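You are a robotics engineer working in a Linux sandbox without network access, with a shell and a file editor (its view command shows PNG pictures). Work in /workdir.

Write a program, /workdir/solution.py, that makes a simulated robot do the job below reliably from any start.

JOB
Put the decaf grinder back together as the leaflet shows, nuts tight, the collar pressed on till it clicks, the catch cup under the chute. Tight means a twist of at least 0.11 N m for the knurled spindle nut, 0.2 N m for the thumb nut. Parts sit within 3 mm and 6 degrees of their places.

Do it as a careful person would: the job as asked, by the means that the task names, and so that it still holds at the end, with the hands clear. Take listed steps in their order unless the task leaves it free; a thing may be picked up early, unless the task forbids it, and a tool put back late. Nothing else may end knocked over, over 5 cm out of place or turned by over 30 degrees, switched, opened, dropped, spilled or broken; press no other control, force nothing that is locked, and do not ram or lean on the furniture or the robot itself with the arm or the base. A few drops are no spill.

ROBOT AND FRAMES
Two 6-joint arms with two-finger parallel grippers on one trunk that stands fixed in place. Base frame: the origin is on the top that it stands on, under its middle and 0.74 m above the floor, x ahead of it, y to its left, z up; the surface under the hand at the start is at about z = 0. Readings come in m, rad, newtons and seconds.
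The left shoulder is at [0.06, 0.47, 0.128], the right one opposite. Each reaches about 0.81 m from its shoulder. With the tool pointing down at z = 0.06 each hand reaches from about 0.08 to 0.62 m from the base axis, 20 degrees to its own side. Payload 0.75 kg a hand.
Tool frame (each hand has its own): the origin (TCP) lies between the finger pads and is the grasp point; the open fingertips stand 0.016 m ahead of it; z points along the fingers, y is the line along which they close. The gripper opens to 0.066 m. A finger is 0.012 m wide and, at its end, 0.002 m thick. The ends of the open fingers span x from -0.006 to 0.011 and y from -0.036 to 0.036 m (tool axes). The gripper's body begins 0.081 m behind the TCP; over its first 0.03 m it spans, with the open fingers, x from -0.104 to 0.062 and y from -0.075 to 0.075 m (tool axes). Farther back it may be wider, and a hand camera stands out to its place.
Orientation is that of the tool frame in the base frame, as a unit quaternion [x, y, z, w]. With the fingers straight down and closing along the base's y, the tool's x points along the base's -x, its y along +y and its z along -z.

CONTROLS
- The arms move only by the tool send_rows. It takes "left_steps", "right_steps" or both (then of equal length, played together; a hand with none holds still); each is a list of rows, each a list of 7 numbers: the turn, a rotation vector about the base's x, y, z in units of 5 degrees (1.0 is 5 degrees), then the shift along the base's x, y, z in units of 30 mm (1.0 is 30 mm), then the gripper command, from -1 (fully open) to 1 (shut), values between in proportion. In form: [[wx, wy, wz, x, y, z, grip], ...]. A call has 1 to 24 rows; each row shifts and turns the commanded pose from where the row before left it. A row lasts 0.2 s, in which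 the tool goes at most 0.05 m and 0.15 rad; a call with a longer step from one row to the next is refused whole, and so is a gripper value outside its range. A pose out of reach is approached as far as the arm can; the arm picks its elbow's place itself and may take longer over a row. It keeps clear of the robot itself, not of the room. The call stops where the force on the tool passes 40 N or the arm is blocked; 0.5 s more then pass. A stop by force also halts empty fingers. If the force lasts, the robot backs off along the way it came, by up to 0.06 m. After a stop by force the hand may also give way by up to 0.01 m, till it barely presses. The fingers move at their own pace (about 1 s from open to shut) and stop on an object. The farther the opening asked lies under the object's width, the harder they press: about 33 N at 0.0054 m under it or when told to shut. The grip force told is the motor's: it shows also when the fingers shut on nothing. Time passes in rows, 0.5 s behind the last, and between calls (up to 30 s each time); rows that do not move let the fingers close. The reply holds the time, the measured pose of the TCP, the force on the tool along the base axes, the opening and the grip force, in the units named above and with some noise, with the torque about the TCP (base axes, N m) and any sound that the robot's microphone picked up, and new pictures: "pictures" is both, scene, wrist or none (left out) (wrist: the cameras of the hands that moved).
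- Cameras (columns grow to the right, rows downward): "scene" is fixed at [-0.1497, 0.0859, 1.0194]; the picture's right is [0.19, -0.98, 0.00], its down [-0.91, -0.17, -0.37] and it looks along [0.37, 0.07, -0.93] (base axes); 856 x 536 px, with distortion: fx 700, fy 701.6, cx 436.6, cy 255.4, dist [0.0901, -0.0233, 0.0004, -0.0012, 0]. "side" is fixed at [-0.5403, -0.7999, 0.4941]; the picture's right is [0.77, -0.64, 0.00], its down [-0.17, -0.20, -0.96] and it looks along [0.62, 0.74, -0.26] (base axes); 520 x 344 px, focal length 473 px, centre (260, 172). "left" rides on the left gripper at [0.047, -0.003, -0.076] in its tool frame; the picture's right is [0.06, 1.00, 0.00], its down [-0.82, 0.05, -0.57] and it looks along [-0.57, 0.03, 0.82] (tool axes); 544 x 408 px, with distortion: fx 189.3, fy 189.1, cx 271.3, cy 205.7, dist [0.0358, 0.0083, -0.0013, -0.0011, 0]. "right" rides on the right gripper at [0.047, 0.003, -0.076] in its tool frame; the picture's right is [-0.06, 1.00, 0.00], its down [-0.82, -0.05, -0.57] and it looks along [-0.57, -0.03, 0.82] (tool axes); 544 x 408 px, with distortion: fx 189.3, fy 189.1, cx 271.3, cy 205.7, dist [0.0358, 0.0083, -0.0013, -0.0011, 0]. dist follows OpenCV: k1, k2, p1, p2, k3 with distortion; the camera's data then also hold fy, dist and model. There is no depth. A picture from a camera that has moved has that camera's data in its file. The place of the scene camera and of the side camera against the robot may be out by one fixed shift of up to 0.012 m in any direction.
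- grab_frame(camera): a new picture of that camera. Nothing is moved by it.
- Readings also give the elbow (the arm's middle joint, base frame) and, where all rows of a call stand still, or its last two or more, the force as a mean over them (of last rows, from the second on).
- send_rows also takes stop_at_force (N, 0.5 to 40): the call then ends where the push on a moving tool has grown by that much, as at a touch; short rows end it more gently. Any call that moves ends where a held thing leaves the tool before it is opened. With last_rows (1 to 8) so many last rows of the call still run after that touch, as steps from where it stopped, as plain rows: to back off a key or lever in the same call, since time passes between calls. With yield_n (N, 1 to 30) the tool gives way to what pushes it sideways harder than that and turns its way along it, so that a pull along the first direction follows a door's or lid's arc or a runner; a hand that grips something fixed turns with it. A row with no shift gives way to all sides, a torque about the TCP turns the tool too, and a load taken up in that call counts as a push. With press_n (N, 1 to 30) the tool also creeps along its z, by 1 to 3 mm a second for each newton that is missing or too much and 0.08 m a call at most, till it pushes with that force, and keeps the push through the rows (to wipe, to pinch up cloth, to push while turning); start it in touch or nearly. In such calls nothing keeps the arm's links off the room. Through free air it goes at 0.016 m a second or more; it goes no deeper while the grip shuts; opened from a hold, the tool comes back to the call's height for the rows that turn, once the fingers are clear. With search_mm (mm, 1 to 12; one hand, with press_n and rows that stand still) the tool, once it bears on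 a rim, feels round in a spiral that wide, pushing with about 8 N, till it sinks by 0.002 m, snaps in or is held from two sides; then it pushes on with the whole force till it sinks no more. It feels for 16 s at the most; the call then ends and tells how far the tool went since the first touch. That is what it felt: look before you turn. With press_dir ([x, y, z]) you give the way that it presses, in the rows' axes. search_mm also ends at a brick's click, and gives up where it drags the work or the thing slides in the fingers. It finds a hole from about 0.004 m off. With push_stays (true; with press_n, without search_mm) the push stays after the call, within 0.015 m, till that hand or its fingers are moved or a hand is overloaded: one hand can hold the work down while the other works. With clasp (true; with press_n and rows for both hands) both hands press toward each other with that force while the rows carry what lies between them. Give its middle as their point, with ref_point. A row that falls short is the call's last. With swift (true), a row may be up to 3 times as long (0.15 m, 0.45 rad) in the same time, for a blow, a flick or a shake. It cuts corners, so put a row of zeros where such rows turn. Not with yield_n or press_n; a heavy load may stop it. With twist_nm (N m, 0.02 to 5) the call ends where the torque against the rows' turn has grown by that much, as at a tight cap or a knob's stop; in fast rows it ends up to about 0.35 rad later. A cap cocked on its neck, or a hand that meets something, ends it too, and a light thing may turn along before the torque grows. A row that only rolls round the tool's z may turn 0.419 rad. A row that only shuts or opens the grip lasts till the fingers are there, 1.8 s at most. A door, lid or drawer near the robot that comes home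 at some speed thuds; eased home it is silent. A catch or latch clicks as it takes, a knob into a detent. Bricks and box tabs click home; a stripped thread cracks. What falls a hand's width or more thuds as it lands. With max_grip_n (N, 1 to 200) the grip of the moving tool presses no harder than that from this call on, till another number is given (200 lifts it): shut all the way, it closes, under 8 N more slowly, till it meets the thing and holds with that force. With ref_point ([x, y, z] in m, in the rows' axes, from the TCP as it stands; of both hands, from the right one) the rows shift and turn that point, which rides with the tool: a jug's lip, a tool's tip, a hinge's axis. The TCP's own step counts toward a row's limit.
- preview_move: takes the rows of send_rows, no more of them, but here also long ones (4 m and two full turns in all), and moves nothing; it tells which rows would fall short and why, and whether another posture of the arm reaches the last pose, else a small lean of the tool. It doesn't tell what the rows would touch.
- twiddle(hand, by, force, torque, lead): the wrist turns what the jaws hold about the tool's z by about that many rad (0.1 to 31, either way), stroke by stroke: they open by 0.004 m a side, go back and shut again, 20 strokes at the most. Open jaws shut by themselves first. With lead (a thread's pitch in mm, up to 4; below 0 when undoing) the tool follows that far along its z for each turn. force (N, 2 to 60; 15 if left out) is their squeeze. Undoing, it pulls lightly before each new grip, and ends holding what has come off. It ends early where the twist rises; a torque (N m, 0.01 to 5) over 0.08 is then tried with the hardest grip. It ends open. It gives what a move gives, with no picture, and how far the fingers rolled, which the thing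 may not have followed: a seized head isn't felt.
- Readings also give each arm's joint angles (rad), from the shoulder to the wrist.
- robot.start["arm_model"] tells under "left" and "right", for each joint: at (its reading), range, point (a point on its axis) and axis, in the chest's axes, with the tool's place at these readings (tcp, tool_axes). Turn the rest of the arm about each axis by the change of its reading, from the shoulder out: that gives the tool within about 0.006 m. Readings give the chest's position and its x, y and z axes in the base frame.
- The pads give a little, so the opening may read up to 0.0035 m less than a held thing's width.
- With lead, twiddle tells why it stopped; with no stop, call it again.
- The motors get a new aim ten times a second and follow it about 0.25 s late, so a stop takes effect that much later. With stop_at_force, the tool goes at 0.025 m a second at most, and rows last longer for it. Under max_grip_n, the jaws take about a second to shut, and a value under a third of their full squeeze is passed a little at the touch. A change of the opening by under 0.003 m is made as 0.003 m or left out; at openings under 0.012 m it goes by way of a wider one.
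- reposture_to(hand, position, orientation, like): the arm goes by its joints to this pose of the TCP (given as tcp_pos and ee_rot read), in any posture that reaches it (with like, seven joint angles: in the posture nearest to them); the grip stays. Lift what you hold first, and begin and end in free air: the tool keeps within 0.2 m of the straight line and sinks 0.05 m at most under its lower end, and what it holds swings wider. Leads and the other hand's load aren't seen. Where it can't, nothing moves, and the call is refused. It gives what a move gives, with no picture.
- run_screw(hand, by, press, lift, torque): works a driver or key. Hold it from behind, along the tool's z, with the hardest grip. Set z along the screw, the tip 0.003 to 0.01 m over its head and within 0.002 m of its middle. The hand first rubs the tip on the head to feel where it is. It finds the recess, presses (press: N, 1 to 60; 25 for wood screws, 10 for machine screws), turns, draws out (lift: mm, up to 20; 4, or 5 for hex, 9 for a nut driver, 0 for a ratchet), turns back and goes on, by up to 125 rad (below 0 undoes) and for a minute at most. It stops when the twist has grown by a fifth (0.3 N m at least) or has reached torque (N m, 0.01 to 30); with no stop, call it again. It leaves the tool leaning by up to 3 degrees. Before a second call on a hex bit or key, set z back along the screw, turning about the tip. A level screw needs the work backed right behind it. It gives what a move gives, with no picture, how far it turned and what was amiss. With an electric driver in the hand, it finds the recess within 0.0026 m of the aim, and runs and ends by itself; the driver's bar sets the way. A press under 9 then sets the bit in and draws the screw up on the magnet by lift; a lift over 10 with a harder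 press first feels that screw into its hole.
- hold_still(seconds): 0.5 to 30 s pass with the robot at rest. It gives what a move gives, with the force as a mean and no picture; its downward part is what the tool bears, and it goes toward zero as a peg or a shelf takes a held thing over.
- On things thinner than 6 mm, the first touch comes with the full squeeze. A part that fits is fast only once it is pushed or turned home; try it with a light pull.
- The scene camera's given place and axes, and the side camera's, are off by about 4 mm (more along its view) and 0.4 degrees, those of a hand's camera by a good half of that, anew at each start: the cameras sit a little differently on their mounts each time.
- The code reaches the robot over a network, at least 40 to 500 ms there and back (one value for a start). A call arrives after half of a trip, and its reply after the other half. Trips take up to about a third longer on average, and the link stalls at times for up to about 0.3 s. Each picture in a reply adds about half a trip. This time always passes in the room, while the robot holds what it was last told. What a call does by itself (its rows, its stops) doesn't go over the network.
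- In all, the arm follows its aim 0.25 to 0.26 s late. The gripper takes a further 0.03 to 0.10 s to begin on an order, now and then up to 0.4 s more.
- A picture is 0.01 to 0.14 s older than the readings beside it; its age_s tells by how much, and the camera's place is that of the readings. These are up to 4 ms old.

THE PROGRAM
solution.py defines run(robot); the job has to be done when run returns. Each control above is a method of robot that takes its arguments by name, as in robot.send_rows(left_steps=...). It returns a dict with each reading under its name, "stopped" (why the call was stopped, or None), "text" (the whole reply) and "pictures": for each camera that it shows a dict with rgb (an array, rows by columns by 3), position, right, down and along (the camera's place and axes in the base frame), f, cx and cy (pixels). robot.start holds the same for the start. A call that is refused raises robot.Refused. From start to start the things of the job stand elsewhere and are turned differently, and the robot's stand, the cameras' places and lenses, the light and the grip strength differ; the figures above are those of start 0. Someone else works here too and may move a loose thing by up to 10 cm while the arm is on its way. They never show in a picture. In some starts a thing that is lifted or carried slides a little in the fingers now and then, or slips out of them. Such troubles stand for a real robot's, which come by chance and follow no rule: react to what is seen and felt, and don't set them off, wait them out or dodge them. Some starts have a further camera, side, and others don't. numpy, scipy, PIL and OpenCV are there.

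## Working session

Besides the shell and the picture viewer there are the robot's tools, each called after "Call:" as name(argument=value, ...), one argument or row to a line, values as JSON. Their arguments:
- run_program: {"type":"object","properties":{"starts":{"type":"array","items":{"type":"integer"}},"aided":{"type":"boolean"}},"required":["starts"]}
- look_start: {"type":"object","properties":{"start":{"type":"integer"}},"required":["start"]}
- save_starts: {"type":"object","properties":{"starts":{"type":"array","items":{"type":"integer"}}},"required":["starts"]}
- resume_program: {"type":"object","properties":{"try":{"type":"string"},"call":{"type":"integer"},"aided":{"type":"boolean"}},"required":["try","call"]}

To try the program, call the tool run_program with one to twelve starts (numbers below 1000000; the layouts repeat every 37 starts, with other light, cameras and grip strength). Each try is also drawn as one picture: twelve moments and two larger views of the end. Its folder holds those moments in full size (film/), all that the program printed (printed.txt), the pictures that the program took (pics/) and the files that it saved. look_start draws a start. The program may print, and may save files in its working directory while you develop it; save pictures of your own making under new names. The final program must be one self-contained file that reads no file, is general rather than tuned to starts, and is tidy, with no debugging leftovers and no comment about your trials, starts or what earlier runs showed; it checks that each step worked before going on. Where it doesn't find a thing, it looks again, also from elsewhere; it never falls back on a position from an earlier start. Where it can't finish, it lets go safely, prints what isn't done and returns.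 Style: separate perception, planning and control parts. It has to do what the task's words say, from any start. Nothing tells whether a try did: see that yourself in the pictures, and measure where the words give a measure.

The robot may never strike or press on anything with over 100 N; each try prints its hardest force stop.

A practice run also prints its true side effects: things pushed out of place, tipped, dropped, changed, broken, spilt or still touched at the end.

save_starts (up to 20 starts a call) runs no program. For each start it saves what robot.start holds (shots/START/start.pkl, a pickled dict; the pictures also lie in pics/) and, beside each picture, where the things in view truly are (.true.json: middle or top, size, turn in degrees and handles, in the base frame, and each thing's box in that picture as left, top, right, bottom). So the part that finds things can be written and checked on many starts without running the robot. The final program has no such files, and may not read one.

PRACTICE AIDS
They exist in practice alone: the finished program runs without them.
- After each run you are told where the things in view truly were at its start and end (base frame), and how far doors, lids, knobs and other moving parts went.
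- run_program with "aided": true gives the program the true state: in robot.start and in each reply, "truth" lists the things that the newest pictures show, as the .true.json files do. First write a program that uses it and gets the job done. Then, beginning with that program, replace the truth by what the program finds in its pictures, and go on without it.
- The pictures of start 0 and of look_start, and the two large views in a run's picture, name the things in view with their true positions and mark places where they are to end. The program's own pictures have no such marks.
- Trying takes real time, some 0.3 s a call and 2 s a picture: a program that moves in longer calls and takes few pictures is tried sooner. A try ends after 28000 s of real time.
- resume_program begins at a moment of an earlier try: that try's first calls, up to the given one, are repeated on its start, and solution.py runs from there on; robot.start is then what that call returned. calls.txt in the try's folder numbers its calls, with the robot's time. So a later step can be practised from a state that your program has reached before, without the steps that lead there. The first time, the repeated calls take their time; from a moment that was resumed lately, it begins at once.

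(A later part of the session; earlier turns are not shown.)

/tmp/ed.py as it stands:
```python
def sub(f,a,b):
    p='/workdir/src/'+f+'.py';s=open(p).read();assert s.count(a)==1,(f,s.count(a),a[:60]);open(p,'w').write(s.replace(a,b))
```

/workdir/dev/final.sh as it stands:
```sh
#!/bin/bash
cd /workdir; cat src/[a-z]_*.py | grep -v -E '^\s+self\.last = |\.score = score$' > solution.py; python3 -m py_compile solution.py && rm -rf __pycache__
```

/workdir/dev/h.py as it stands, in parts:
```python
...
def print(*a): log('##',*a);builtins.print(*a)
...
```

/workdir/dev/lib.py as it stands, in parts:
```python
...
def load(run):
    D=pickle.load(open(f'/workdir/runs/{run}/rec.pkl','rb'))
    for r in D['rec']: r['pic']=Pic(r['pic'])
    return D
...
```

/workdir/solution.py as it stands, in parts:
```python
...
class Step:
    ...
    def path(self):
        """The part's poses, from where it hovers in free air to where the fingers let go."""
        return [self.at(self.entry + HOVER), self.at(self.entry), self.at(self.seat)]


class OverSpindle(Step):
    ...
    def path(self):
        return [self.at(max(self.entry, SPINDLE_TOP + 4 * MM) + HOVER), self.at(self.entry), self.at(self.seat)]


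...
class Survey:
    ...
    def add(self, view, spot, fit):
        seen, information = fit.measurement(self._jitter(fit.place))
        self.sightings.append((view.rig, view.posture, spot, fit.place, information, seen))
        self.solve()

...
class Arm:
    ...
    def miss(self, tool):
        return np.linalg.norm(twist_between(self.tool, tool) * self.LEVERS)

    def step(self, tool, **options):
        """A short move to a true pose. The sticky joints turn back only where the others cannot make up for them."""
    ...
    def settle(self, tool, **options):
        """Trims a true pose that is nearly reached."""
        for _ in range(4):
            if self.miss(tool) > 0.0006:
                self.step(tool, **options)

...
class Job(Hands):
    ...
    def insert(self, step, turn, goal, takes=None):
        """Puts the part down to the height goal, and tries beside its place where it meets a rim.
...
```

```bash
cd /workdir && export OMP_NUM_THREADS=1 OPENBLAS_NUM_THREADS=1 && cat > /tmp/tr.py <<'E'
import pickle,sys,numpy as np
np.set_printoptions(precision=1,suppress=True,linewidth=200)
R=pickle.load(open(f'/workdir/runs/{sys.argv[1]}/rec.pkl','rb'))
a,b=int(sys.argv[2]),int(sys.argv[3])
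x,y,yaw=R['spot'];c,s=np.cos(yaw),np.sin(yaw);Rm=np.array([[c,s,0],[-s,c,0],[0,0,1]])
for n,k,kw,r in R['trace']:
    if a<=n<=b:
        if 'left_tcp_pos' in r:
            p=Rm@(np.array(r['left_tcp_pos'])-[x,y,0])*1000
            print(n,k,p,Rm@np.array(r['left_wrist_force']),r['left_opening'],r.get('lag',{}).get('by',''))
        else: print(n,k)
E
python3 /tmp/tr.py 055_start73 64 102; python3 /tmp/tr.py 054_start44 64 84
```

```text
64 grab_frame
65 grab_frame
66 send_rows [  1.8 -77.6 242.4] [-0.8 -0.2  2.5] 0.0101 
67 send_rows [ -1.9 -80.5 108.4] [ -7.3 -15.6  -0.3] 0.0101 travel
68 grab_frame
69 send_rows [ -2.8 -80.7 100.1] [ -5.9 -13.    0.7] 0.0101 step
70 send_rows [ -2.4 -80.1  95.5] [ -6.2 -13.4  -0.8] 0.0101 step
71 send_rows [ -2.3 -80.4  93.4] [ -6.8 -12.7  -0.1] 0.0101 step
72 send_rows [ -1.7 -79.4  75.5] [3.1 7.1 1.9] 0.0101 step
73 send_rows [ -2.3 -81.4  74.5] [1.8 1.5 3. ] 0.0101 step
74 send_rows [ -2.5 -81.3  72.7] [-1.  -0.6  1.6] 0.0101 step
75 send_rows [ -2.3 -80.1  70. ] [ 6.  12.7  0.2] 0.0101 step
76 send_rows [ -2.3 -80.1  69.9] [1.2 1.9 1.1] 0.0101 step
77 send_rows [ -1.8 -78.1  69.8] [ 5.1 10.   0.1] 0.0101 step
78 send_rows [ -1.9 -76.4  69.8] [2.8 3.5 0.4] 0.0101 step
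79 send_rows [ -3.  -77.3  69.7] [2.9 4.2 1.7] 0.0101 step
80 send_rows [ -1.7 -78.1 106. ] [-0.5  0.6 -5.4] 0.0101 travel
81 send_rows [ 38.6 -54.5 240.8] [-4.4 -9.   1.6] 0.0101 
82 send_rows [ 48.6 -49.2 218.4] [ -8.7 -14.9   4.9] 0.0101 travel
83 grab_frame
84 grab_frame
85 send_rows [ 91.2  38.5 392.5] [-3.7 -9.5  7.9] 0.0101 
86 send_rows [ -6.6 -80.3 107.9] [0.3 0.9 2.4] 0.0101 travel
87 grab_frame
88 send_rows [ -8.9 -77.3  98.2] [-1.1 -4.   4. ] 0.0101 step
89 send_rows [ -9.4 -77.7  94.8] [-1.4 -3.3  3.2] 0.0101 step
90 send_rows [ -9.2 -77.7  92.5] [-2.2 -3.4  2.5] 0.0101 step
91 send_rows [ -9.1 -78.   77.4] [1.9 2.3 2.5] 0.0101 step
92 send_rows [ -7.6 -78.9  71.4] [-2.6 -4.4  2.3] 0.0101 step
93 send_rows [ -8.5 -77.5  70.1] [ 7.  12.9 -1.3] 0.0101 step
94 send_rows [ -7.8 -75.2  67.6] [0.8 2.5 1.8] 0.0101 step
95 send_rows [ -8.1 -74.5  68.5] [ 5.1 11.8 -1.5] 0.0101 step
96 send_rows [ -7.3 -73.4  69. ] [ 1.3  3.3 -0.8] 0.0101 step
97 send_rows [ -7.5 -75.9  70.2] [ 5.5  9.7 -0.8] 0.0101 step
98 send_rows [ -8.1 -75.8 106.2] [-0.8  1.1 -5.8] 0.0101 travel
99 send_rows [ 97.4  31.4 387.5] [ 4.6  7.1 -8.4] 0.0101 
100 send_rows [ 48.9 -49.2 220.4] [-0.5 -2.1  4.6] 0.0101 travel
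101 grab_frame
102 grab_frame
64 grab_frame
65 grab_frame
66 send_rows [-15.5 -78.4 104.4] [-0.6 -2.9  2.7] 0.009 travel
67 grab_frame
68 send_rows [-16.7 -76.   93.1] [-0.9 -2.6  4. ] 0.009 step
69 send_rows [-16.3 -74.9  85. ] [ 7.1 15.5 -1.4] 0.009 step
70 send_rows [-17.6 -77.1  88.5] [0.5 2.2 1.8] 0.009 step
71 send_rows [-16.8 -76.3  75.8] [-1.2 -2.5  4.1] 0.009 step
72 send_rows [-17.  -76.5  67.9] [2.4 5.8 2.2] 0.0092 step
73 send_rows [-17.1 -76.2  65.8] [2.9 3.2 3.6] 0.0092 step
74 send_rows [-16.5 -74.7  64.5] [0.7 1.  2.1] 0.009 step
75 send_rows [-15.9 -74.1  65.3] [0.4 1.8 2.2] 0.009 step
76 send_rows [-14.4 -70.3  63.7] [ 4.6 10.4  1.1] 0.009 step
77 send_rows [-14.3 -72.1  67.3] [ -8.  -17.7  -2.6] 0.009 step
78 send_rows [-14.  -70.8  66.9] [ -8.  -17.5  -2.1] 0.009 step
79 send_rows [-14.1 -70.7  66.9] [ -7.9 -15.9  -2.6] 0.009 step
80 send_rows [-15.  -72.   68.7] [ -5.7 -13.6  -2.7] 0.009 step
81 send_rows [-14.7 -71.3 105.8] [ 0.1  0.5 -6. ] 0.009 travel
82 send_rows [ 43.9 -52.9 215.8] [ 7.7 11.5 -4.4] 0.009 travel
83 grab_frame
84 grab_frame
```

```bash
cd /workdir && sed -n 1,215p src/m_arm.py
```

```text
# ======================================================================================================================
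# Control: one arm
# ======================================================================================================================

class Lag:
    """A Kalman filter for how far an aim must lead each joint: a sag, plus play in the way that it turns.

    Both have a fixed part, and a part that grows with the lever of the hand's weight about that joint.
    """
    FIRST = 1e-3 * np.array([[0, 0, 2.8, 0], [9, 75, 8, 22], [0, 0, 6, 0],
                             [0, 0, 2.5, 0], [-1, 0, 4, 0], [0, 0, 2.8, 0]])
    SPREAD = 1e-3 * np.array([[2, 0, 1, 0], [8, 20, 3, 8], [8, 30, 2, 5],
                              [2, 30, 1, 0], [4, 30, 1, 5], [2, 0, 1, 0]])
    JOINT_SCATTER, TOOL_SCATTER = 0.001, np.array([0.002] * 3 + [0.0005] * 3)

    def __init__(self, side):
        self.side = side
        self.state, self.doubt = self.FIRST.flatten(), np.diag(self.SPREAD.flatten() ** 2)

    def _terms(self, joints, way):
        tool, twists = joint_twists(self.side, joints)
        levers = tool[2, :3] @ (twists[3:] + np.cross(twists[:3].T, [0, 0, -HAND / 2]).T)
        return block_diag(*np.c_[np.ones(6), levers, way, way * np.abs(levers)])

    def lead(self, joints, way):
        return self._terms(joints, way) @ self.state

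    def learn(self, joints, way, lead, known, travel):
        """Takes in the lead of the joints that are known to have turned, after a move of some length."""
        drift = self.SPREAD * [0, 0, min(0.03 + 0.4 * travel, 0.3), 0]
        drift[:, 0] = 0.0007 + min(0.01 * travel, 0.003)
        self.doubt += np.diag(drift.flatten() ** 2)
        terms = self._terms(joints, way)[known]
        scatter = (np.linalg.pinv(joint_twists(self.side, joints)[1]) * self.TOOL_SCATTER)[known]
        variance = terms @ self.doubt @ terms.T + scatter @ scatter.T + self.JOINT_SCATTER ** 2 * np.eye(len(terms))
        gain = self.doubt @ terms.T @ np.linalg.inv(variance)
        self.state += gain @ (lead[known] - terms @ self.state)
        self.doubt -= gain @ terms @ self.doubt


class Arm:
    """Moves one arm to true poses. Its joints stick, so each command leads its joint in the way that it is to turn."""
    ROW_SHIFT, ROW_TURN = 0.04, 0.125
    LEVERS = np.array([0.04, 0.04, 0.02, 1.0, 1.0, 0.5])
    STIFFNESS = np.array([280.0, 280.0, 280.0, 60.0, 60.0, 25.0])
    TURNING_BACK = np.array([0.0, 0.9, 0.4, 0.0, 0.0, 0.0]) * MM

    def __init__(self, robot, side):
        self.robot, self.side, self.rig, self.lag = robot, side, ArmRig(side), Lag(side)
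        self.heard, self.bumped = "", False
        self._read(robot.start)
        self.aim, self.way, self.anchored = self.joints.copy(), np.zeros(6), False
        self.grip = -1.0
        self.camera_offset = self.reading[:3, 3] - self._tool_in(robot.start["pictures"][side])[:3, 3]

    def _read(self, reply):
        self.reply = reply
        self.reading = pose(Rotation.from_quat(reply[self.side + "_ee_rot"]).as_rotvec(), reply[self.side + "_tcp_pos"])
        self.joints = np.delete(reply[self.side + "_joint angles"], 2)
        tool, twists = joint_twists(self.side, self.joints)
        self.joints += np.linalg.pinv(twists[3:]) @ twist_between(tool, self.reading)[3:]
        self.opening = reply[self.side + "_opening"]
        self.force = np.array(reply[self.side + "_wrist_force"])
        self.twist = -self.reading[:3, 2] @ reply[self.side + "_wrist_torque"]
        self.heard += reply.get("heard") or ""

    def _tool_in(self, picture):
        return given_pose(picture) @ inverse(camera_mount(self.side))

    @property
    def tool(self):
        return self.rig.tool(self.joints)

    def view(self):
        picture = self.robot.grab_frame(camera=self.side)["pictures"][self.side]
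        self.joints = backward(self.side, pose(shift=self.camera_offset) @ self._tool_in(picture))
        view = View(picture, self.rig, self.joints)
        view.screens = [(FINGER_SOLID, inverse(self.rig.mount()) @ frame) for frame in finger_poses(self.opening)]
        return view

    def _rows(self, aims, most_turn=0.148, most_shift=0.049):
        rows, last = [], forward(self.side, self.aim)
        for aim in aims:
            now = forward(self.side, aim)
            turn, shift = turn_of(now[:3, :3] @ last[:3, :3].T), now[:3, 3] - last[:3, 3]
            count = 1 + int(max(np.linalg.norm(turn) / most_turn, np.linalg.norm(shift) / most_shift))
            rows += [[*map(float, np.r_[turn / np.radians(5), shift / 0.03] / count), float(self.grip)]] * count
            last = now
        return rows

    def send(self, aims, most_turn=0.148, **options):
        """Sends joint aims, one to a row. Tells whether the robot stopped short."""
        rows = self._rows(aims, most_turn)
        for first in range(0, len(rows), 24):
            steps = {self.side + "_steps": rows[first:first + 24]}
            self._read(self.robot.send_rows(**steps, pictures="none", **options))
            if self.reply["stopped"] or "out of reach" in self.reply["text"]:
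                reason = self.reply["stopped"] or ""
                self.bumped = "force" in reason or "blocked" in reason
                self.anchor()
                if "left the tool" in reason:
                    raise Slipped(f"a part has slipped out of the {self.side} hand")
                return True
        self.aim = np.array(aims[-1])
        return False

    def anchor(self):
        """Rows only shift the robot's aim; this sets it outright, to where it holds the arm as it stands."""
        self.way = np.zeros(6)
        self.aim = self.joints + self.lag.lead(self.joints, self.way)
        tool = forward(self.side, self.aim)
        try:
            self._read(self.robot.reposture_to(hand=self.side, position=tool[:3, 3].tolist(),
                                               orientation=Rotation.from_matrix(tool[:3, :3]).as_quat().tolist(),
                                               like=self.reply[self.side + "_joint angles"]))
            self.anchored = True
        except self.robot.Refused:
            self.anchored = False

    def can_reach(self, course):
        """Whether the robot would let the arm go through these joint readings."""
        stops = np.array(course)[np.unique(np.linspace(0, len(course) - 1, 12).astype(int))]
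        reply = self.robot.preview_move(**{self.side + "_steps": self._rows(stops, np.inf, np.inf)})
        return "every row is in reach" in reply["text"]

    def follow(self, course, learn=True, **options):
        """Goes through joint readings, one to a row. With learn, the arm must end in free air."""
        start, rest, run = self.joints, self.joints, np.zeros(6)
        aims, aim = [], self.aim
        for joints in course:
            turning = np.abs(joints - rest) > np.where((joints - rest) * self.way < 0, 8e-4, 1e-6)
            way = np.where(turning, np.sign(joints - rest), self.way)
            if not aims and (way != self.way).any():
                aims.append(np.where(way != self.way, rest + self.lag.lead(rest, way), aim))
            run = np.where(way == self.way, run, 0) + np.abs(joints - rest) * turning
            self.way, rest = way, np.where(turning, joints, rest)
            aim = np.where(turning, joints + self.lag.lead(joints, way), aim)
            aims.append(aim)
        stopped = self.send(aims, **options)
        if learn and self.anchored and not stopped:
            self.lag.learn(self.joints, self.way, self.aim - self.joints, run > 8e-4, np.abs(self.joints - start).max())
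        return stopped

    def travel(self, course, pace=1.0, **options):
        """Goes through close-set joint readings at a share of full speed, easing in and out."""
        course = np.array([self.joints, *course])
        tools = [forward(self.side, joints) for joints in course]
        steps = np.array([twist_between(*pair) for pair in zip(tools, tools[1:])])
        lengths = (np.linalg.norm(steps.reshape(-1, 2, 3), axis=2) / [self.ROW_TURN, self.ROW_SHIFT]).max(axis=1)
        marks = np.r_[0, np.cumsum(lengths / pace + 1e-9)]
        stations = [marks[-1]]
        while (stride := min(1, 0.12 + 0.8 * (marks[-1] - stations[-1]), 0.4 + 0.4 * stations[-1])) < stations[-1]:
            stations.append(stations[-1] - stride)
        return self.follow(np.array([np.interp(stations[::-1], marks, column) for column in course.T]).T, **options)

    def glide(self, tool, pace=0.5, **options):
        """Goes straight to a true pose."""
        start = self.tool
        twist = twist_between(start, tool)
        course = [self.rig.joints(start @ twisted(share * twist)) for share in np.linspace(0, 1, 11)[1:]]
        return self.travel(course, pace, **options)

    def miss(self, tool):
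        return np.linalg.norm(twist_between(self.tool, tool) * self.LEVERS)

    def step(self, tool, **options):
        """A short move to a true pose. The sticky joints turn back only where the others cannot make up for them."""
        twists = joint_twists(self.side, self.joints + self.rig.value[:6])[1] * self.LEVERS[:, None]
        miss = twist_between(self.tool, tool) * self.LEVERS

        def cost(change):
            return np.linalg.norm(miss - twists @ change) + self.TURNING_BACK @ (change * self.way < 0)

        choices = [twists * [1, shoulder, elbow, 1, 1, 1] for shoulder, elbow in product((0, 1), repeat=2)]
        damping = 0.012 ** 2 * np.eye(6)
        change = min((np.linalg.solve(used.T @ used + damping, used.T @ miss) for used in choices), key=cost)
        shares = np.linspace(0, 1, 3 + int(np.linalg.norm(miss) / 0.003))[1:]
        return self.follow([self.joints + change * share for share in shares], **options)

    def settle(self, tool, **options):
        """Trims a true pose that is nearly reached."""
        for _ in range(4):
            if self.miss(tool) > 0.0006:
                self.step(tool, **options)

    def sink_to(self, tool, tolerance=0.0006, slack=0.0015, tries=9):
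        """Comes down to a true pose in ever shorter steps, which trim the rest. It may end too low by slack."""
        for _ in range(tries):
            above = self.tool[2, 3] - tool[2, 3]
            if -slack < above < 0.6 * slack and self.miss(lifted(tool, above)) < tolerance:
                break
            self.step(lifted(tool, 0.3 * above if above > 0.003 else above if -slack < above < 0 else 0.0))
        return self.miss(tool)

    def feel(self, shift, stride=0.002, give=0.003):
        """Shifts the aim in short steps, till the tool stays behind by give. Tells whether it went the whole way.

        Nothing is trimmed on the way, so that what the tool meets can guide it.
        """
        start, joints, length = self.tool, self.joints, np.linalg.norm(shift)
        change = self.rig.joints(pose(shift=shift) @ start) - joints
        moving = (change * self.way > 0) | (np.abs(change) > 0.003)
        rest = self.aim - self.lag.lead(joints, self.way)
        self.way, lags = np.where(moving, np.sign(change), self.way), [0.0]
        for share in np.linspace(0, 1, 1 + int(np.ceil(length / stride - 0.01)))[1:]:
            change = moving * (self.rig.joints(pose(shift=share * shift) @ start) - joints)
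            stopped = self.send([rest + change + self.lag.lead(joints + change, self.way)])
            lags.append(share * length - (self.tool - start)[:3, 3] @ shift / length)
            if stopped or lags[-1] > give and lags[-2] > give - 0.9 * stride:
                return False
        return True

    def push(self, force, rest):
```

```bash
cd /workdir && dev/final.sh && awk 'length>120' solution.py | wc -l && grep -n -i -E 'truth|debug|TODO|open\(|pickle|start [0-9]|trial|self\.last|\.score' solution.py; python3 - <<'E'
import ast,collections,re
src=open('/workdir/solution.py').read();t=ast.parse(src)
defs=set()
for n in ast.walk(t):
    if isinstance(n,(ast.FunctionDef,ast.ClassDef)): defs.add(n.name)
    if isinstance(n,ast.Name) and isinstance(n.ctx,ast.Store): defs.add(n.id)
    if isinstance(n,ast.Attribute) and isinstance(n.ctx,ast.Store): defs.add(n.attr)
    if isinstance(n,(ast.Import,ast.ImportFrom)):
        for a in n.names: defs.add(a.asname or a.name)
used=collections.Counter()
for n in ast.walk(t):
    if isinstance(n,ast.Name) and isinstance(n.ctx,ast.Load): used[n.id]+=1
    if isinstance(n,ast.Attribute) and isinstance(n.ctx,ast.Load): used[n.attr]+=1
print('unused',sorted(d for d in defs if not used[d] and not d.startswith('__')))
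print(len(src.splitlines()),'lines')
E
sed -n 1,22p solution.py; ls runs | sed 's/.*start//' | sort -n | uniq | awk '$1>200' | tr '\n' ' '; python3 -c "
for s in [387692,414862,478942,462268,131280,344646,737637,724787,637482,515836,513298,333070,400304,545787,51623,152276,489527]: print(s,s%37,end=' | ')"
```

```text
0
unused ['_', 'settle']
2594 lines
"""Put the decaf grinder back together as its leaflet shows.

The file has six parts: geometry, the models of robot and grinder, perception, planning, control, and the job.
Lengths are in metres and poses are 4 x 4 matrices. A twist is a turn (rotation vector) followed by a shift.
"""
from contextlib import suppress
from copy import copy
from dataclasses import dataclass, replace
from functools import cache
from itertools import chain, cycle, islice, product

import cv2
import numpy as np
from scipy.linalg import block_diag
from scipy.spatial import ConvexHull
from scipy.spatial.transform import Rotation

MM = 0.001
DOWN = np.array([0.0, 0.0, -1.0])


class Stuck(Exception):
2504 84137 103550 140317 244281 247996 269087 272642 298536 323096 355414 389835 399043 491671 530109 582137 607496 622129 626109 683614 387692 6 | 414862 18 | 478942 14 | 462268 27 | 131280 4 | 344646 28 | 737637 5 | 724787 31 | 637482 9 | 515836 19 | 513298 34 | 333070 33 | 400304 1 | 545787 0 | 51623 8 | 152276 21 | 489527 17 | 
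```

```bash
cd /workdir && python3 - <<'E'
import sys;sys.path.insert(0,'/tmp')
from ed import sub
sub('m_arm','''    def settle(self, tool, **options):
        """Trims a true pose that is nearly reached."""
        for _ in range(4):
            if self.miss(tool) > 0.0006:
                self.step(tool, **options)

''','')
E
grep -n 'settle' src/*.py; dev/final.sh; cp solution.py /tmp/final_056.py; rm -rf /tmp/src_bak10; cp -r src /tmp/src_bak10; tail -12 solution.py; python3 -c "
import importlib.util as u;s=u.spec_from_file_location('s','/workdir/solution.py');m=u.module_from_spec(s);import sys;sys.modules['s']=m;s.loader.exec_module(m);print('imports ok')"; rm -rf __pycache__; cat dev/judge.py; head -5 /tmp/j53.py
```

```text
            self.to_do.pop(0)


def run(robot):
    job = Job(robot)
    for part in (job.do, job.clear_away):
        try:
            part()
        except (Stuck, Mishap, robot.Refused, np.linalg.LinAlgError) as trouble:
            print(f"Stopped: {trouble}.")
    left = ", ".join(step.kind.name for step in job.to_do)
    print(f"Not in place: {left}." if left else "The grinder is back together.")
imports ok
import numpy as np
def judge(name,motor,axis,nuts,cup):
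    # motor frame from the two studs (66,31), (-66,31) and the parts on the spindle
    nuts=np.array(nuts,float);sp=(np.mean(axis,axis=0)*len(axis)+nuts.sum(0))/(len(axis)+2)
    d=nuts[0]-nuts[1];y0=np.radians(motor[2]);a=np.arctan2(d[1],d[0]);a=y0+(a-y0+np.pi/2)%np.pi-np.pi/2;a=(a+y0)/2
    R=np.array([[np.cos(a),-np.sin(a)],[np.sin(a),np.cos(a)]]);l=R.T@(np.array(cup)-sp)+[0,31]
    print(name,'cup local',l.round(1),'off',np.hypot(l[0],l[1]+55).round(1),'worst on axis',np.hypot(*(np.array(axis)-sp).T).max().round(1))
if __name__=='__main__':
    judge(626109,(379,191,177),[(378,160),(378,160),(377,160),(378,159),(377,160),(378,159),(377,160),(376,160),(377,160),(377,160)],[(443,156),(311,164)],(381,247))
    judge(622129,(324,210,161),[(314,181),(314,180),(314,181),(314,181),(314,180),(313,181),(313,181),(314,181),(314,181)],[(376,159),(251,203)],(342,261))
    judge(389835,(380,176,-88),[(411,176),(411,176),(411,177),(411,177),(411,177),(411,177),(410,176),(410,176),(411,177)],[(409,243),(412,111)],(324,175))
    judge(355414,(407,236,-92),[(438,235),(438,234),(438,234),(437,235),(438,234),(437,234),(437,234),(438,235),(437,235)],[(436,169),(439,301)],(351,238))
    judge(530109,(385,152,95),[(354,149),(355,148),(355,149),(354,149),(354,148),(354,149),(354,149),(355,149)],[(360,83),(349,215)],(442,155))
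    judge(683614,(342,159,-89),[(373,160),(373,159),(373,160),(373,159),(373,160),(373,161),(373,159),(373,160)],[(374,93),(372,225)],(287,158))
    judge(269087,(397,171,-92),[(429,170),(429,170),(428,171),(429,170),(429,169),(428,170),(429,170)],[(426,104),(431,236)],(340,174))
    judge(607496,(312,179,10),[(307,210),(307,209),(307,209),(307,209),(306,209),(307,210),(307,211),(307,210),(307,209)],[(372,221),(242,198)],(322,124))
    judge(298536,(379,186,-94),[(410,184),(409,184),(409,184),(410,184),(410,184),(409,185),(409,184)],[(415,249),(404,118)],(323,191))
    judge(323096,(331,281,96),[(300,277),(300,278),(300,278),(300,277),(300,278),(299,278),(300,278),(300,278)],[(307,212),(293,344)],(385,286))
import sys; sys.path.insert(0,'/workdir/dev')
from judge import judge
judge(103550,(383,163,-105),[(414,155),(414,155),(413,155),(414,155),(413,155),(413,155),(413,155),(413,155)],[(430,219),(396,91)],(332,178))
judge(247996,(311,129,-5),[(313,159),(314,159),(314,160),(314,160),(314,159),(315,159),(314,159),(313,160),(314,160),(314,159)],[(380,154),(248,165)],(307,75))
judge(2504,(340,218,-91),[(371,217),(371,217),(371,217),(371,217),(370,217),(372,217),(372,218),(371,217),(371,217)],[(370,151),(371,283)],(286,219))
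```

Call:
run_program(
  starts=[387692,414862,478942,462268,131280,344646,333044,456801,740084,205550],
)

```text
start 387692: the program ran to its end; ended at 1339 s after 792 calls; force stops 0; side effects: none; picture: runs/056_start387692/film.png
truly, at the start (base frame, m): grinder motor middle [0.395, 0.17, 0.078], turned -91.0 degrees; brass bearing middle [0.423, 0.435, 0.004], turned -3.0 degrees; sweeper middle [0.346, 0.534, 0.005], turned -176.0 degrees; cone burr middle [0.159, 0.143, 0.01], turned 47.0 degrees; red bush middle [0.226, 0.244, 0.005], turned 130.0 degrees; burr housing middle [0.286, 0.414, 0.017], turned 5.0 degrees; ring burr middle [0.253, 0.114, 0.014], turned -161.0 degrees; bean hopper middle [0.551, 0.019, 0.038], turned -75.0 degrees; knobbed lid middle [0.422, -0.123, 0.014], turned 42.0 degrees; catch cup middle [0.31, -0.205, 0.029], turned 102.0 degrees; knurled spindle nut middle [0.231, 0.171, 0.006], turned -7.0 degrees; thumb nut middle [0.11, 0.202, 0.007], turned 1.0 degrees; thumb nut middle [0.26, -0.119, 0.007], turned -92.0 degrees; grind collar middle [0.528, -0.183, 0.015], turned -126.0 degrees; grinder leaflet middle [0.628, 0.295, 0.133], turned -89.0 degrees; tap handle middle [0.335, -0.43, 0.07], turned 90.0 degrees
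truly, at the end (base frame, m): grinder motor middle [0.393, 0.171, 0.078], turned -91.0 degrees; sweeper middle [0.424, 0.171, 0.112], turned 135.0 degrees; cone burr middle [0.425, 0.171, 0.127], turned 76.0 degrees; burr housing middle [0.424, 0.171, 0.117], turned -91.0 degrees; ring burr middle [0.424, 0.171, 0.128], turned -162.0 degrees; bean hopper middle [0.424, 0.171, 0.183], turned -105.0 degrees; knobbed lid middle [0.424, 0.171, 0.227], turned 101.0 degrees; catch cup middle [0.34, 0.172, 0.041], turned -5.0 degrees; thumb nut middle [0.425, 0.237, 0.115], turned 157.0 degrees; thumb nut middle [0.423, 0.105, 0.115], turned 103.0 degrees; grind collar middle [0.424, 0.171, 0.141], turned -54.0 degrees; tap handle middle [0.275, -0.43, 0.07], turned 90.0 degrees; tap handle middle [0.335, -0.43, 0.07], turned 90.0 degrees; tap handle middle [0.395, -0.43, 0.07], turned 90.0 degrees; tap lever middle [0.275, -0.49, 0.037], turned -90.0 degrees; tap lever middle [0.335, -0.49, 0.037], turned -90.0 degrees
The grinder is back together.

start 414862: the program ran to its end; ended at 1344 s after 846 calls; force stops 0; side effects: none; picture: runs/056_start414862/film.png
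truly, at the start (base frame, m): grinder motor middle [0.319, 0.118, 0.078], turned -93.0 degrees; brass bearing middle [0.27, 0.365, 0.004], turned -176.0 degrees; sweeper middle [0.154, 0.369, 0.005], turned 1.0 degrees; cone burr middle [0.16, 0.155, 0.01], turned -68.0 degrees; red bush middle [0.254, 0.282, 0.005], turned 130.0 degrees; burr housing middle [0.375, 0.433, 0.017], turned 87.0 degrees; ring burr middle [0.469, -0.024, 0.014], turned -156.0 degrees; bean hopper middle [0.265, -0.054, 0.038], turned -163.0 degrees; knobbed lid middle [0.507, -0.196, 0.014], turned -4.0 degrees; catch cup middle [0.277, -0.323, 0.029], turned -62.0 degrees; knurled spindle nut middle [0.17, 0.214, 0.006], turned 129.0 degrees; thumb nut middle [0.436, -0.095, 0.007], turned 33.0 degrees; thumb nut middle [0.039, -0.225, 0.007], turned -111.0 degrees; grind collar middle [0.111, -0.016, 0.015], turned -158.0 degrees; grinder leaflet middle [0.557, 0.268, 0.133], turned -93.0 degrees; tap handle middle [0.285, -0.48, 0.07], turned 90.0 degrees
truly, at the end (base frame, m): grinder motor middle [0.318, 0.119, 0.078], turned -93.0 degrees; brass bearing middle [0.349, 0.117, 0.104], turned 161.0 degrees; sweeper middle [0.349, 0.118, 0.112], turned -46.0 degrees; cone burr middle [0.349, 0.116, 0.127], turned -53.0 degrees; red bush middle [0.349, 0.117, 0.141], turned 96.0 degrees; burr housing middle [0.349, 0.117, 0.117], turned 86.0 degrees; ring burr middle [0.348, 0.116, 0.128], turned -71.0 degrees; bean hopper middle [0.348, 0.117, 0.183], turned -151.0 degrees; knobbed lid middle [0.349, 0.117, 0.227], turned 103.0 degrees; catch cup middle [0.263, 0.122, 0.041], turned 124.0 degrees; knurled spindle nut middle [0.349, 0.117, 0.153], turned 168.0 degrees; thumb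 nut middle [0.352, 0.183, 0.115], turned -120.0 degrees; thumb nut middle [0.345, 0.051, 0.115], turned 37.0 degrees; grind collar middle [0.349, 0.117, 0.141], turned -166.0 degrees; tap handle middle [0.225, -0.48, 0.07], turned 90.0 degrees; tap handle middle [0.285, -0.48, 0.07], turned 90.0 degrees
The grinder is back together.

start 478942: the program ran to its end; ended at 1497 s after 820 calls; force stops 0; side effects: none; picture: runs/056_start478942/film.png
truly, at the start (base frame, m): grinder motor middle [0.384, 0.152, 0.078], turned -91.0 degrees; brass bearing middle [0.131, 0.207, 0.004], turned 53.0 degrees; sweeper middle [0.41, 0.366, 0.005], turned -37.0 degrees; cone burr middle [0.205, 0.154, 0.01], turned -15.0 degrees; red bush middle [0.247, 0.434, 0.005], turned 15.0 degrees; burr housing middle [0.283, 0.322, 0.017], turned -176.0 degrees; ring burr middle [0.381, -0.18, 0.014], turned -74.0 degrees; bean hopper middle [0.427, -0.076, 0.038], turned 62.0 degrees; knobbed lid middle [0.099, 0.054, 0.014], turned 13.0 degrees; catch cup middle [0.08, -0.123, 0.029], turned -109.0 degrees; knurled spindle nut middle [0.412, 0.498, 0.006], turned 22.0 degrees; thumb nut middle [0.303, -0.004, 0.007], turned -160.0 degrees; thumb nut middle [0.174, 0.037, 0.007], turned -170.0 degrees; grind collar middle [0.285, -0.085, 0.015], turned -94.0 degrees; grinder leaflet middle [0.598, 0.326, 0.133], turned -92.0 degrees; tap handle middle [0.335, -0.43, 0.07], turned 90.0 degrees
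truly, at the end (base frame, m): grinder motor middle [0.384, 0.152, 0.078], turned -90.0 degrees; brass bearing middle [0.415, 0.152, 0.104], turned 83.0 degrees; sweeper middle [0.415, 0.152, 0.112], turned -45.0 degrees; cone burr middle [0.415, 0.151, 0.127], turned -2.0 degrees; red bush middle [0.415, 0.152, 0.141], turned 29.0 degrees; burr housing middle [0.414, 0.152, 0.117], turned 90.0 degrees; ring burr middle [0.414, 0.152, 0.128], turned -15.0 degrees; bean hopper middle [0.414, 0.152, 0.183], turned -15.0 degrees; knobbed lid middle [0.414, 0.152, 0.227], turned 89.0 degrees; catch cup middle [0.33, 0.153, 0.041], turned 46.0 degrees; knurled spindle nut middle [0.415, 0.152, 0.153], turned 17.0 degrees; thumb nut middle [0.414, 0.086, 0.115], turned -1.0 degrees; thumb nut middle [0.415, 0.218, 0.115], turned -45.0 degrees; grind collar middle [0.414, 0.152, 0.141], turned -65.0 degrees; tap handle middle [0.275, -0.43, 0.07], turned 90.0 degrees; tap handle middle [0.335, -0.43, 0.07], turned 90.0 degrees
Trying again: the burr housing is not where it was seen.
The grinder is back together.

start 462268: the program ran to its end; ended at 1282 s after 857 calls; force stops 0; side effects: none; picture: runs/056_start462268/film.png
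truly, at the start (base frame, m): grinder motor middle [0.371, 0.183, 0.078], turned 82.0 degrees; brass bearing middle [0.271, 0.342, 0.004], turned -36.0 degrees; sweeper middle [0.098, 0.314, 0.005], turned -90.0 degrees; cone burr middle [0.179, 0.284, 0.01], turned -8.0 degrees; red bush middle [0.229, 0.143, 0.005], turned 17.0 degrees; burr housing middle [0.451, 0.428, 0.017], turned -93.0 degrees; ring burr middle [0.359, -0.268, 0.014], turned 56.0 degrees; bean hopper middle [0.591, -0.013, 0.038], turned -64.0 degrees; knobbed lid middle [0.254, -0.017, 0.014], turned 136.0 degrees; catch cup middle [0.403, 0.022, 0.029], turned 89.0 degrees; knurled spindle nut middle [0.26, 0.446, 0.006], turned -139.0 degrees; thumb nut middle [0.286, -0.172, 0.007], turned -34.0 degrees; thumb nut middle [0.171, 0.124, 0.007], turned -105.0 degrees; grind collar middle [0.555, -0.117, 0.015], turned -106.0 degrees; grinder leaflet middle [0.615, 0.275, 0.133], turned -94.0 degrees; tap handle middle [0.275, -0.43, 0.07], turned 90.0 degrees
truly, at the end (base frame, m): grinder motor middle [0.371, 0.183, 0.078], turned 82.0 degrees; sweeper middle [0.34, 0.186, 0.112], turned -53.0 degrees; cone burr middle [0.341, 0.187, 0.127], turned -1.0 degrees; burr housing middle [0.341, 0.187, 0.117], turned -98.0 degrees; ring burr middle [0.34, 0.187, 0.128], turned 153.0 degrees; bean hopper middle [0.341, 0.187, 0.183], turned 108.0 degrees; knobbed lid middle [0.341, 0.186, 0.227], turned 158.0 degrees; catch cup middle [0.424, 0.175, 0.041], turned -57.0 degrees; thumb nut middle [0.349, 0.252, 0.115], turned 132.0 degrees; thumb nut middle [0.332, 0.122, 0.115], turned 28.0 degrees; grind collar middle [0.341, 0.187, 0.141], turned -22.0 degrees; tap handle middle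 [0.275, -0.43, 0.07], turned 90.0 degrees; tap handle middle [0.335, -0.43, 0.07], turned 90.0 degrees; tap handle middle [0.395, -0.43, 0.07], turned 90.0 degrees; tap lever middle [0.275, -0.49, 0.037], turned -90.0 degrees; tap lever middle [0.335, -0.49, 0.037], turned -90.0 degrees
Trying again: the brass bearing is not where it was seen.
The grinder is back together.

start 131280: the program ran to its end; ended at 1508 s after 930 calls; force stops 0; side effects: none; picture: runs/056_start131280/film.png
truly, at the start (base frame, m): grinder motor middle [0.376, 0.157, 0.078], turned -104.0 degrees; brass bearing middle [0.256, 0.383, 0.004], turned -47.0 degrees; sweeper middle [0.285, 0.33, 0.005], turned -92.0 degrees; cone burr middle [0.308, 0.431, 0.01], turned -104.0 degrees; red bush middle [0.404, 0.387, 0.005], turned -108.0 degrees; burr housing middle [0.178, 0.221, 0.017], turned -78.0 degrees; ring burr middle [0.251, -0.063, 0.014], turned 167.0 degrees; bean hopper middle [0.422, -0.141, 0.038], turned -98.0 degrees; knobbed lid middle [0.472, -0.06, 0.014], turned 84.0 degrees; catch cup middle [0.307, -0.196, 0.029], turned 10.0 degrees; knurled spindle nut middle [0.471, 0.38, 0.006], turned 34.0 degrees; thumb nut middle [0.183, -0.089, 0.007], turned -135.0 degrees; thumb nut middle [0.306, -0.002, 0.007], turned -167.0 degrees; grind collar middle [0.337, -0.092, 0.015], turned 96.0 degrees; grinder leaflet middle [0.615, 0.299, 0.133], turned -92.0 degrees; tap handle middle [0.395, -0.43, 0.07], turned 90.0 degrees
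truly, at the end (base frame, m): grinder motor middle [0.375, 0.158, 0.078], turned -104.0 degrees; brass bearing middle [0.405, 0.15, 0.104], turned -60.0 degrees; sweeper middle [0.405, 0.15, 0.112], turned -135.0 degrees; cone burr middle [0.405, 0.15, 0.127], turned -132.0 degrees; red bush middle [0.405, 0.151, 0.141], turned -121.0 degrees; burr housing middle [0.405, 0.15, 0.117], turned -104.0 degrees; ring burr middle [0.406, 0.15, 0.128], turned -175.0 degrees; bean hopper middle [0.406, 0.15, 0.183], turned -38.0 degrees; knobbed lid middle [0.405, 0.15, 0.227], turned 133.0 degrees; catch cup middle [0.323, 0.171, 0.041], turned -110.0 degrees; knurled spindle nut middle [0.405, 0.151, 0.153], turned 90.0 degrees; thumb nut middle [0.39, 0.086, 0.115], turned -2.0 degrees; thumb nut middle [0.421, 0.215, 0.115], turned -19.0 degrees; grind collar middle [0.405, 0.15, 0.141], turned 114.0 degrees; tap handle middle [0.275, -0.43, 0.07], turned 90.0 degrees; tap handle middle [0.335, -0.43, 0.07], turned 90.0 degrees
Trying again: the knobbed lid has slid in the fingers.
The grinder is back together.

start 344646: the program ran to its end; ended at 1265 s after 934 calls; force stops 0; side effects: none; picture: runs/056_start344646/film.png
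truly, at the start (base frame, m): grinder motor middle [0.366, 0.137, 0.078], turned -88.0 degrees; brass bearing middle [0.399, 0.33, 0.004], turned -130.0 degrees; sweeper middle [0.377, 0.431, 0.005], turned -177.0 degrees; cone burr middle [0.454, 0.421, 0.01], turned 122.0 degrees; red bush middle [0.237, 0.468, 0.005], turned 40.0 degrees; burr housing middle [0.172, 0.335, 0.017], turned 83.0 degrees; ring burr middle [0.162, 0.168, 0.014], turned -135.0 degrees; bean hopper middle [0.453, -0.015, 0.038], turned -4.0 degrees; knobbed lid middle [0.2, -0.179, 0.014], turned -92.0 degrees; catch cup middle [0.376, -0.148, 0.029], turned -65.0 degrees; knurled spindle nut middle [0.328, 0.434, 0.006], turned 160.0 degrees; thumb nut middle [0.603, -0.025, 0.007], turned 48.0 degrees; thumb nut middle [0.473, -0.163, 0.007], turned 104.0 degrees; grind collar middle [0.188, -0.049, 0.015], turned 13.0 degrees; grinder leaflet middle [0.605, 0.311, 0.133], turned -89.0 degrees
truly, at the end (base frame, m): grinder motor middle [0.366, 0.138, 0.078], turned -88.0 degrees; sweeper middle [0.396, 0.139, 0.112], turned 138.0 degrees; cone burr middle [0.397, 0.139, 0.127], turned 125.0 degrees; burr housing middle [0.397, 0.139, 0.117], turned 92.0 degrees; ring burr middle [0.398, 0.139, 0.128], turned -102.0 degrees; bean hopper middle [0.398, 0.139, 0.183], turned -149.0 degrees; knobbed lid middle [0.398, 0.14, 0.227], turned 1.0 degrees; catch cup middle [0.294, 0.136, 0.041], turned 172.0 degrees; thumb nut middle [0.394, 0.205, 0.115], turned 6.0 degrees; thumb nut middle [0.399, 0.073, 0.115], turned -70.0 degrees; grind collar middle [0.397, 0.139, 0.141], turned 45.0 degrees; tap handle middle [0.275, -0.48, 0.07], turned 90.0 degrees; tap handle middle [0.335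, -0.48, 0.07], turned 90.0 degrees; tap handle middle [0.395, -0.48, 0.07], turned 90.0 degrees; tap lever middle [0.275, -0.54, 0.037], turned -90.0 degrees; drying rack middle [0.335, -0.51, 0.019], turned -90.0 degrees
Trying again: the burr housing has slid in the fingers.
The grinder is back together.

start 333044: the program ran to its end; ended at 655 s after 445 calls; force stops 0; side effects: none; picture: runs/056_start333044/film.png
truly, at the start (base frame, m): grinder motor middle [0.414, 0.125, 0.078], turned 89.0 degrees; brass bearing middle [0.414, 0.447, 0.004], turned -179.0 degrees; sweeper middle [0.264, 0.463, 0.005], turned -148.0 degrees; cone burr middle [0.371, 0.333, 0.01], turned 141.0 degrees; red bush middle [0.058, 0.192, 0.005], turned 15.0 degrees; burr housing middle [0.149, 0.095, 0.017], turned -21.0 degrees; ring burr middle [0.532, -0.049, 0.014], turned -58.0 degrees; bean hopper middle [0.351, -0.266, 0.038], turned 80.0 degrees; knobbed lid middle [0.502, -0.143, 0.014], turned 3.0 degrees; catch cup middle [0.4, -0.152, 0.029], turned -64.0 degrees; knurled spindle nut middle [0.229, 0.559, 0.006], turned 93.0 degrees; thumb nut middle [0.2, 0.01, 0.007], turned 84.0 degrees; thumb nut middle [0.218, -0.085, 0.007], turned -90.0 degrees; grind collar middle [0.302, -0.112, 0.015], turned 1.0 degrees; grinder leaflet middle [0.63, 0.261, 0.133], turned -90.0 degrees; tap handle middle [0.335, -0.48, 0.07], turned 90.0 degrees
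truly, at the end (base frame, m): grinder motor middle [0.39, 0.102, 0.078], turned 76.0 degrees; brass bearing middle [0.36, 0.11, 0.104], turned 122.0 degrees; sweeper middle [0.36, 0.109, 0.112], turned 122.0 degrees; cone burr middle [0.36, 0.11, 0.127], turned 113.0 degrees; red bush middle [0.36, 0.11, 0.141], turned 48.0 degrees; burr housing middle [0.36, 0.11, 0.117], turned 76.0 degrees; ring burr middle [0.532, -0.049, 0.014], turned -58.0 degrees; bean hopper middle [0.351, -0.266, 0.038], turned 80.0 degrees; knobbed lid middle [0.502, -0.143, 0.014], turned 3.0 degrees; catch cup middle [0.4, -0.152, 0.029], turned -64.0 degrees; knurled spindle nut middle [0.36, 0.109, 0.153], turned 150.0 degrees; thumb nut middle [0.344, 0.045, 0.12], turned -82.0 degrees; thumb nut middle [0.218, -0.085, 0.007], turned -90.0 degrees; grind collar middle [0.302, -0.112, 0.015], turned 1.0 degrees; tap handle middle [0.275, -0.48, 0.07], turned 90.0 degrees; tap handle middle [0.335, -0.48, 0.07], turned 90.0 degrees
Stopped: the fingers do not find the thumb nut on its post.
Not in place: thumb nut, thumb nut, ring burr, grind collar, bean hopper, knobbed lid, catch cup.

start 456801: the program ran to its end; ended at 1392 s after 932 calls; force stops 0; side effects: none; picture: runs/056_start456801/film.png
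truly, at the start (base frame, m): grinder motor middle [0.39, 0.095, 0.078], turned 85.0 degrees; brass bearing middle [0.368, 0.294, 0.004], turned 81.0 degrees; sweeper middle [0.204, 0.076, 0.005], turned -52.0 degrees; cone burr middle [0.384, 0.359, 0.01], turned 92.0 degrees; red bush middle [0.106, 0.235, 0.005], turned -94.0 degrees; burr housing middle [0.306, 0.525, 0.017], turned 175.0 degrees; ring burr middle [0.23, 0.245, 0.014], turned -42.0 degrees; bean hopper middle [0.454, -0.085, 0.038], turned -13.0 degrees; knobbed lid middle [0.213, -0.257, 0.014], turned 163.0 degrees; catch cup middle [0.573, -0.083, 0.029], turned -25.0 degrees; knurled spindle nut middle [0.474, 0.428, 0.006], turned 180.0 degrees; thumb nut middle [0.334, 0.241, 0.007], turned 23.0 degrees; thumb nut middle [0.398, -0.209, 0.007], turned -140.0 degrees; grind collar middle [0.155, -0.131, 0.015], turned -34.0 degrees; grinder leaflet middle [0.623, 0.257, 0.133], turned -89.0 degrees; tap handle middle [0.335, -0.48, 0.07], turned 90.0 degrees
truly, at the end (base frame, m): grinder motor middle [0.387, 0.094, 0.078], turned 83.0 degrees; sweeper middle [0.356, 0.097, 0.112], turned 38.0 degrees; cone burr middle [0.356, 0.097, 0.127], turned 70.0 degrees; burr housing middle [0.355, 0.097, 0.117], turned 83.0 degrees; ring burr middle [0.356, 0.097, 0.128], turned -34.0 degrees; bean hopper middle [0.356, 0.097, 0.183], turned 176.0 degrees; knobbed lid middle [0.356, 0.097, 0.227], turned -159.0 degrees; catch cup middle [0.44, 0.089, 0.041], turned 154.0 degrees; knurled spindle nut middle [0.356, 0.097, 0.153], turned -160.0 degrees; thumb nut middle [0.348, 0.032, 0.115], turned -164.0 degrees; thumb nut middle [0.364, 0.163, 0.115], turned 70.0 degrees; grind collar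 middle [0.355, 0.097, 0.141], turned -11.0 degrees; tap handle middle [0.275, -0.48, 0.07], turned 90.0 degrees; tap handle middle [0.335, -0.48, 0.07], turned 90.0 degrees; tap handle middle [0.395, -0.48, 0.07], turned 90.0 degrees; tap lever middle [0.275, -0.54, 0.037], turned -90.0 degrees
The grinder is back together.

start 740084: the program ran to its end; ended at 1403 s after 839 calls; force stops 1, the hardest at 40 N; side effects: none; picture: runs/056_start740084/film.png
truly, at the start (base frame, m): grinder motor middle [0.386, 0.152, 0.078], turned 95.0 degrees; brass bearing middle [0.235, 0.521, 0.004], turned -61.0 degrees; sweeper middle [0.235, 0.237, 0.005], turned 87.0 degrees; cone burr middle [0.164, 0.287, 0.01], turned 77.0 degrees; red bush middle [0.222, 0.379, 0.005], turned -157.0 degrees; burr housing middle [0.442, 0.443, 0.017], turned -98.0 degrees; ring burr middle [0.329, -0.054, 0.014], turned -129.0 degrees; bean hopper middle [0.611, -0.004, 0.038], turned -142.0 degrees; knobbed lid middle [0.189, 0.144, 0.014], turned -167.0 degrees; catch cup middle [0.226, -0.18, 0.029], turned -172.0 degrees; knurled spindle nut middle [0.145, 0.222, 0.006], turned 37.0 degrees; thumb nut middle [0.361, 0.351, 0.007], turned -177.0 degrees; thumb nut middle [0.076, -0.033, 0.007], turned 131.0 degrees; grind collar middle [0.436, -0.159, 0.015], turned -157.0 degrees; grinder leaflet middle [0.614, 0.273, 0.133], turned -89.0 degrees; tap handle middle [0.335, -0.43, 0.07], turned 90.0 degrees
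truly, at the end (base frame, m): grinder motor middle [0.386, 0.152, 0.078], turned 95.0 degrees; brass bearing middle [0.355, 0.15, 0.104], turned -129.0 degrees; sweeper middle [0.356, 0.149, 0.112], turned 52.0 degrees; cone burr middle [0.356, 0.149, 0.127], turned 86.0 degrees; red bush middle [0.356, 0.15, 0.141], turned -166.0 degrees; burr housing middle [0.356, 0.149, 0.117], turned -85.0 degrees; ring burr middle [0.356, 0.148, 0.128], turned -110.0 degrees; bean hopper middle [0.355, 0.149, 0.183], turned 28.0 degrees; knobbed lid middle [0.355, 0.149, 0.227], turned -132.0 degrees; catch cup middle [0.441, 0.158, 0.041], turned -21.0 degrees; knurled spindle nut middle [0.355, 0.149, 0.153], turned 95.0 degrees; thumb nut middle [0.361, 0.084, 0.115], turned -99.0 degrees; thumb nut middle [0.349, 0.215, 0.115], turned -98.0 degrees; grind collar middle [0.356, 0.149, 0.141], turned -106.0 degrees; tap handle middle [0.275, -0.43, 0.07], turned 90.0 degrees; tap handle middle [0.335, -0.43, 0.07], turned 90.0 degrees
Trying again: the grind collar is not where it was seen.
The grinder is back together.

start 205550: the program ran to its end; ended at 1512 s after 827 calls; force stops 0; side effects: none; picture: runs/056_start205550/film.png
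truly, at the start (base frame, m): grinder motor middle [0.391, 0.074, 0.078], turned 109.0 degrees; brass bearing middle [0.317, 0.424, 0.004], turned 42.0 degrees; sweeper middle [0.357, 0.299, 0.005], turned -45.0 degrees; cone burr middle [0.103, 0.276, 0.01], turned 23.0 degrees; red bush middle [0.192, 0.312, 0.005], turned 72.0 degrees; burr housing middle [0.477, 0.35, 0.017], turned 93.0 degrees; ring burr middle [0.203, 0.115, 0.014], turned -45.0 degrees; bean hopper middle [0.34, -0.11, 0.038], turned -65.0 degrees; knobbed lid middle [0.136, -0.075, 0.014], turned -38.0 degrees; catch cup middle [0.521, -0.185, 0.029], turned 164.0 degrees; knurled spindle nut middle [0.375, 0.439, 0.006], turned 40.0 degrees; thumb nut middle [0.103, 0.116, 0.007], turned -112.0 degrees; thumb nut middle [0.449, -0.158, 0.007], turned -152.0 degrees; grind collar middle [0.227, -0.055, 0.015], turned -2.0 degrees; tap handle middle [0.335, -0.43, 0.07], turned 90.0 degrees; tap handle middle [0.275, -0.43, 0.07], turned 90.0 degrees
truly, at the end (base frame, m): grinder motor middle [0.392, 0.075, 0.078], turned 108.0 degrees; cone burr middle [0.362, 0.065, 0.127], turned 42.0 degrees; red bush middle [0.362, 0.065, 0.141], turned 60.0 degrees; burr housing middle [0.363, 0.065, 0.117], turned 108.0 degrees; ring burr middle [0.363, 0.065, 0.128], turned -57.0 degrees; bean hopper middle [0.363, 0.065, 0.183], turned -151.0 degrees; knobbed lid middle [0.363, 0.065, 0.227], turned -4.0 degrees; catch cup middle [0.444, 0.091, 0.041], turned -69.0 degrees; thumb nut middle [0.383, 0.003, 0.115], turned -75.0 degrees; thumb nut middle [0.342, 0.128, 0.115], turned -26.0 degrees; grind collar middle [0.363, 0.065, 0.141], turned 19.0 degrees; tap handle middle [0.275,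 -0.43, 0.07], turned 90.0 degrees; tap handle middle [0.335, -0.43, 0.07], turned 90.0 degrees; tap handle middle [0.395, -0.43, 0.07], turned 90.0 degrees; tap lever middle [0.275, -0.49, 0.037], turned -90.0 degrees; tap lever middle [0.335, -0.49, 0.037], turned -90.0 degrees
The grinder is back together.
```

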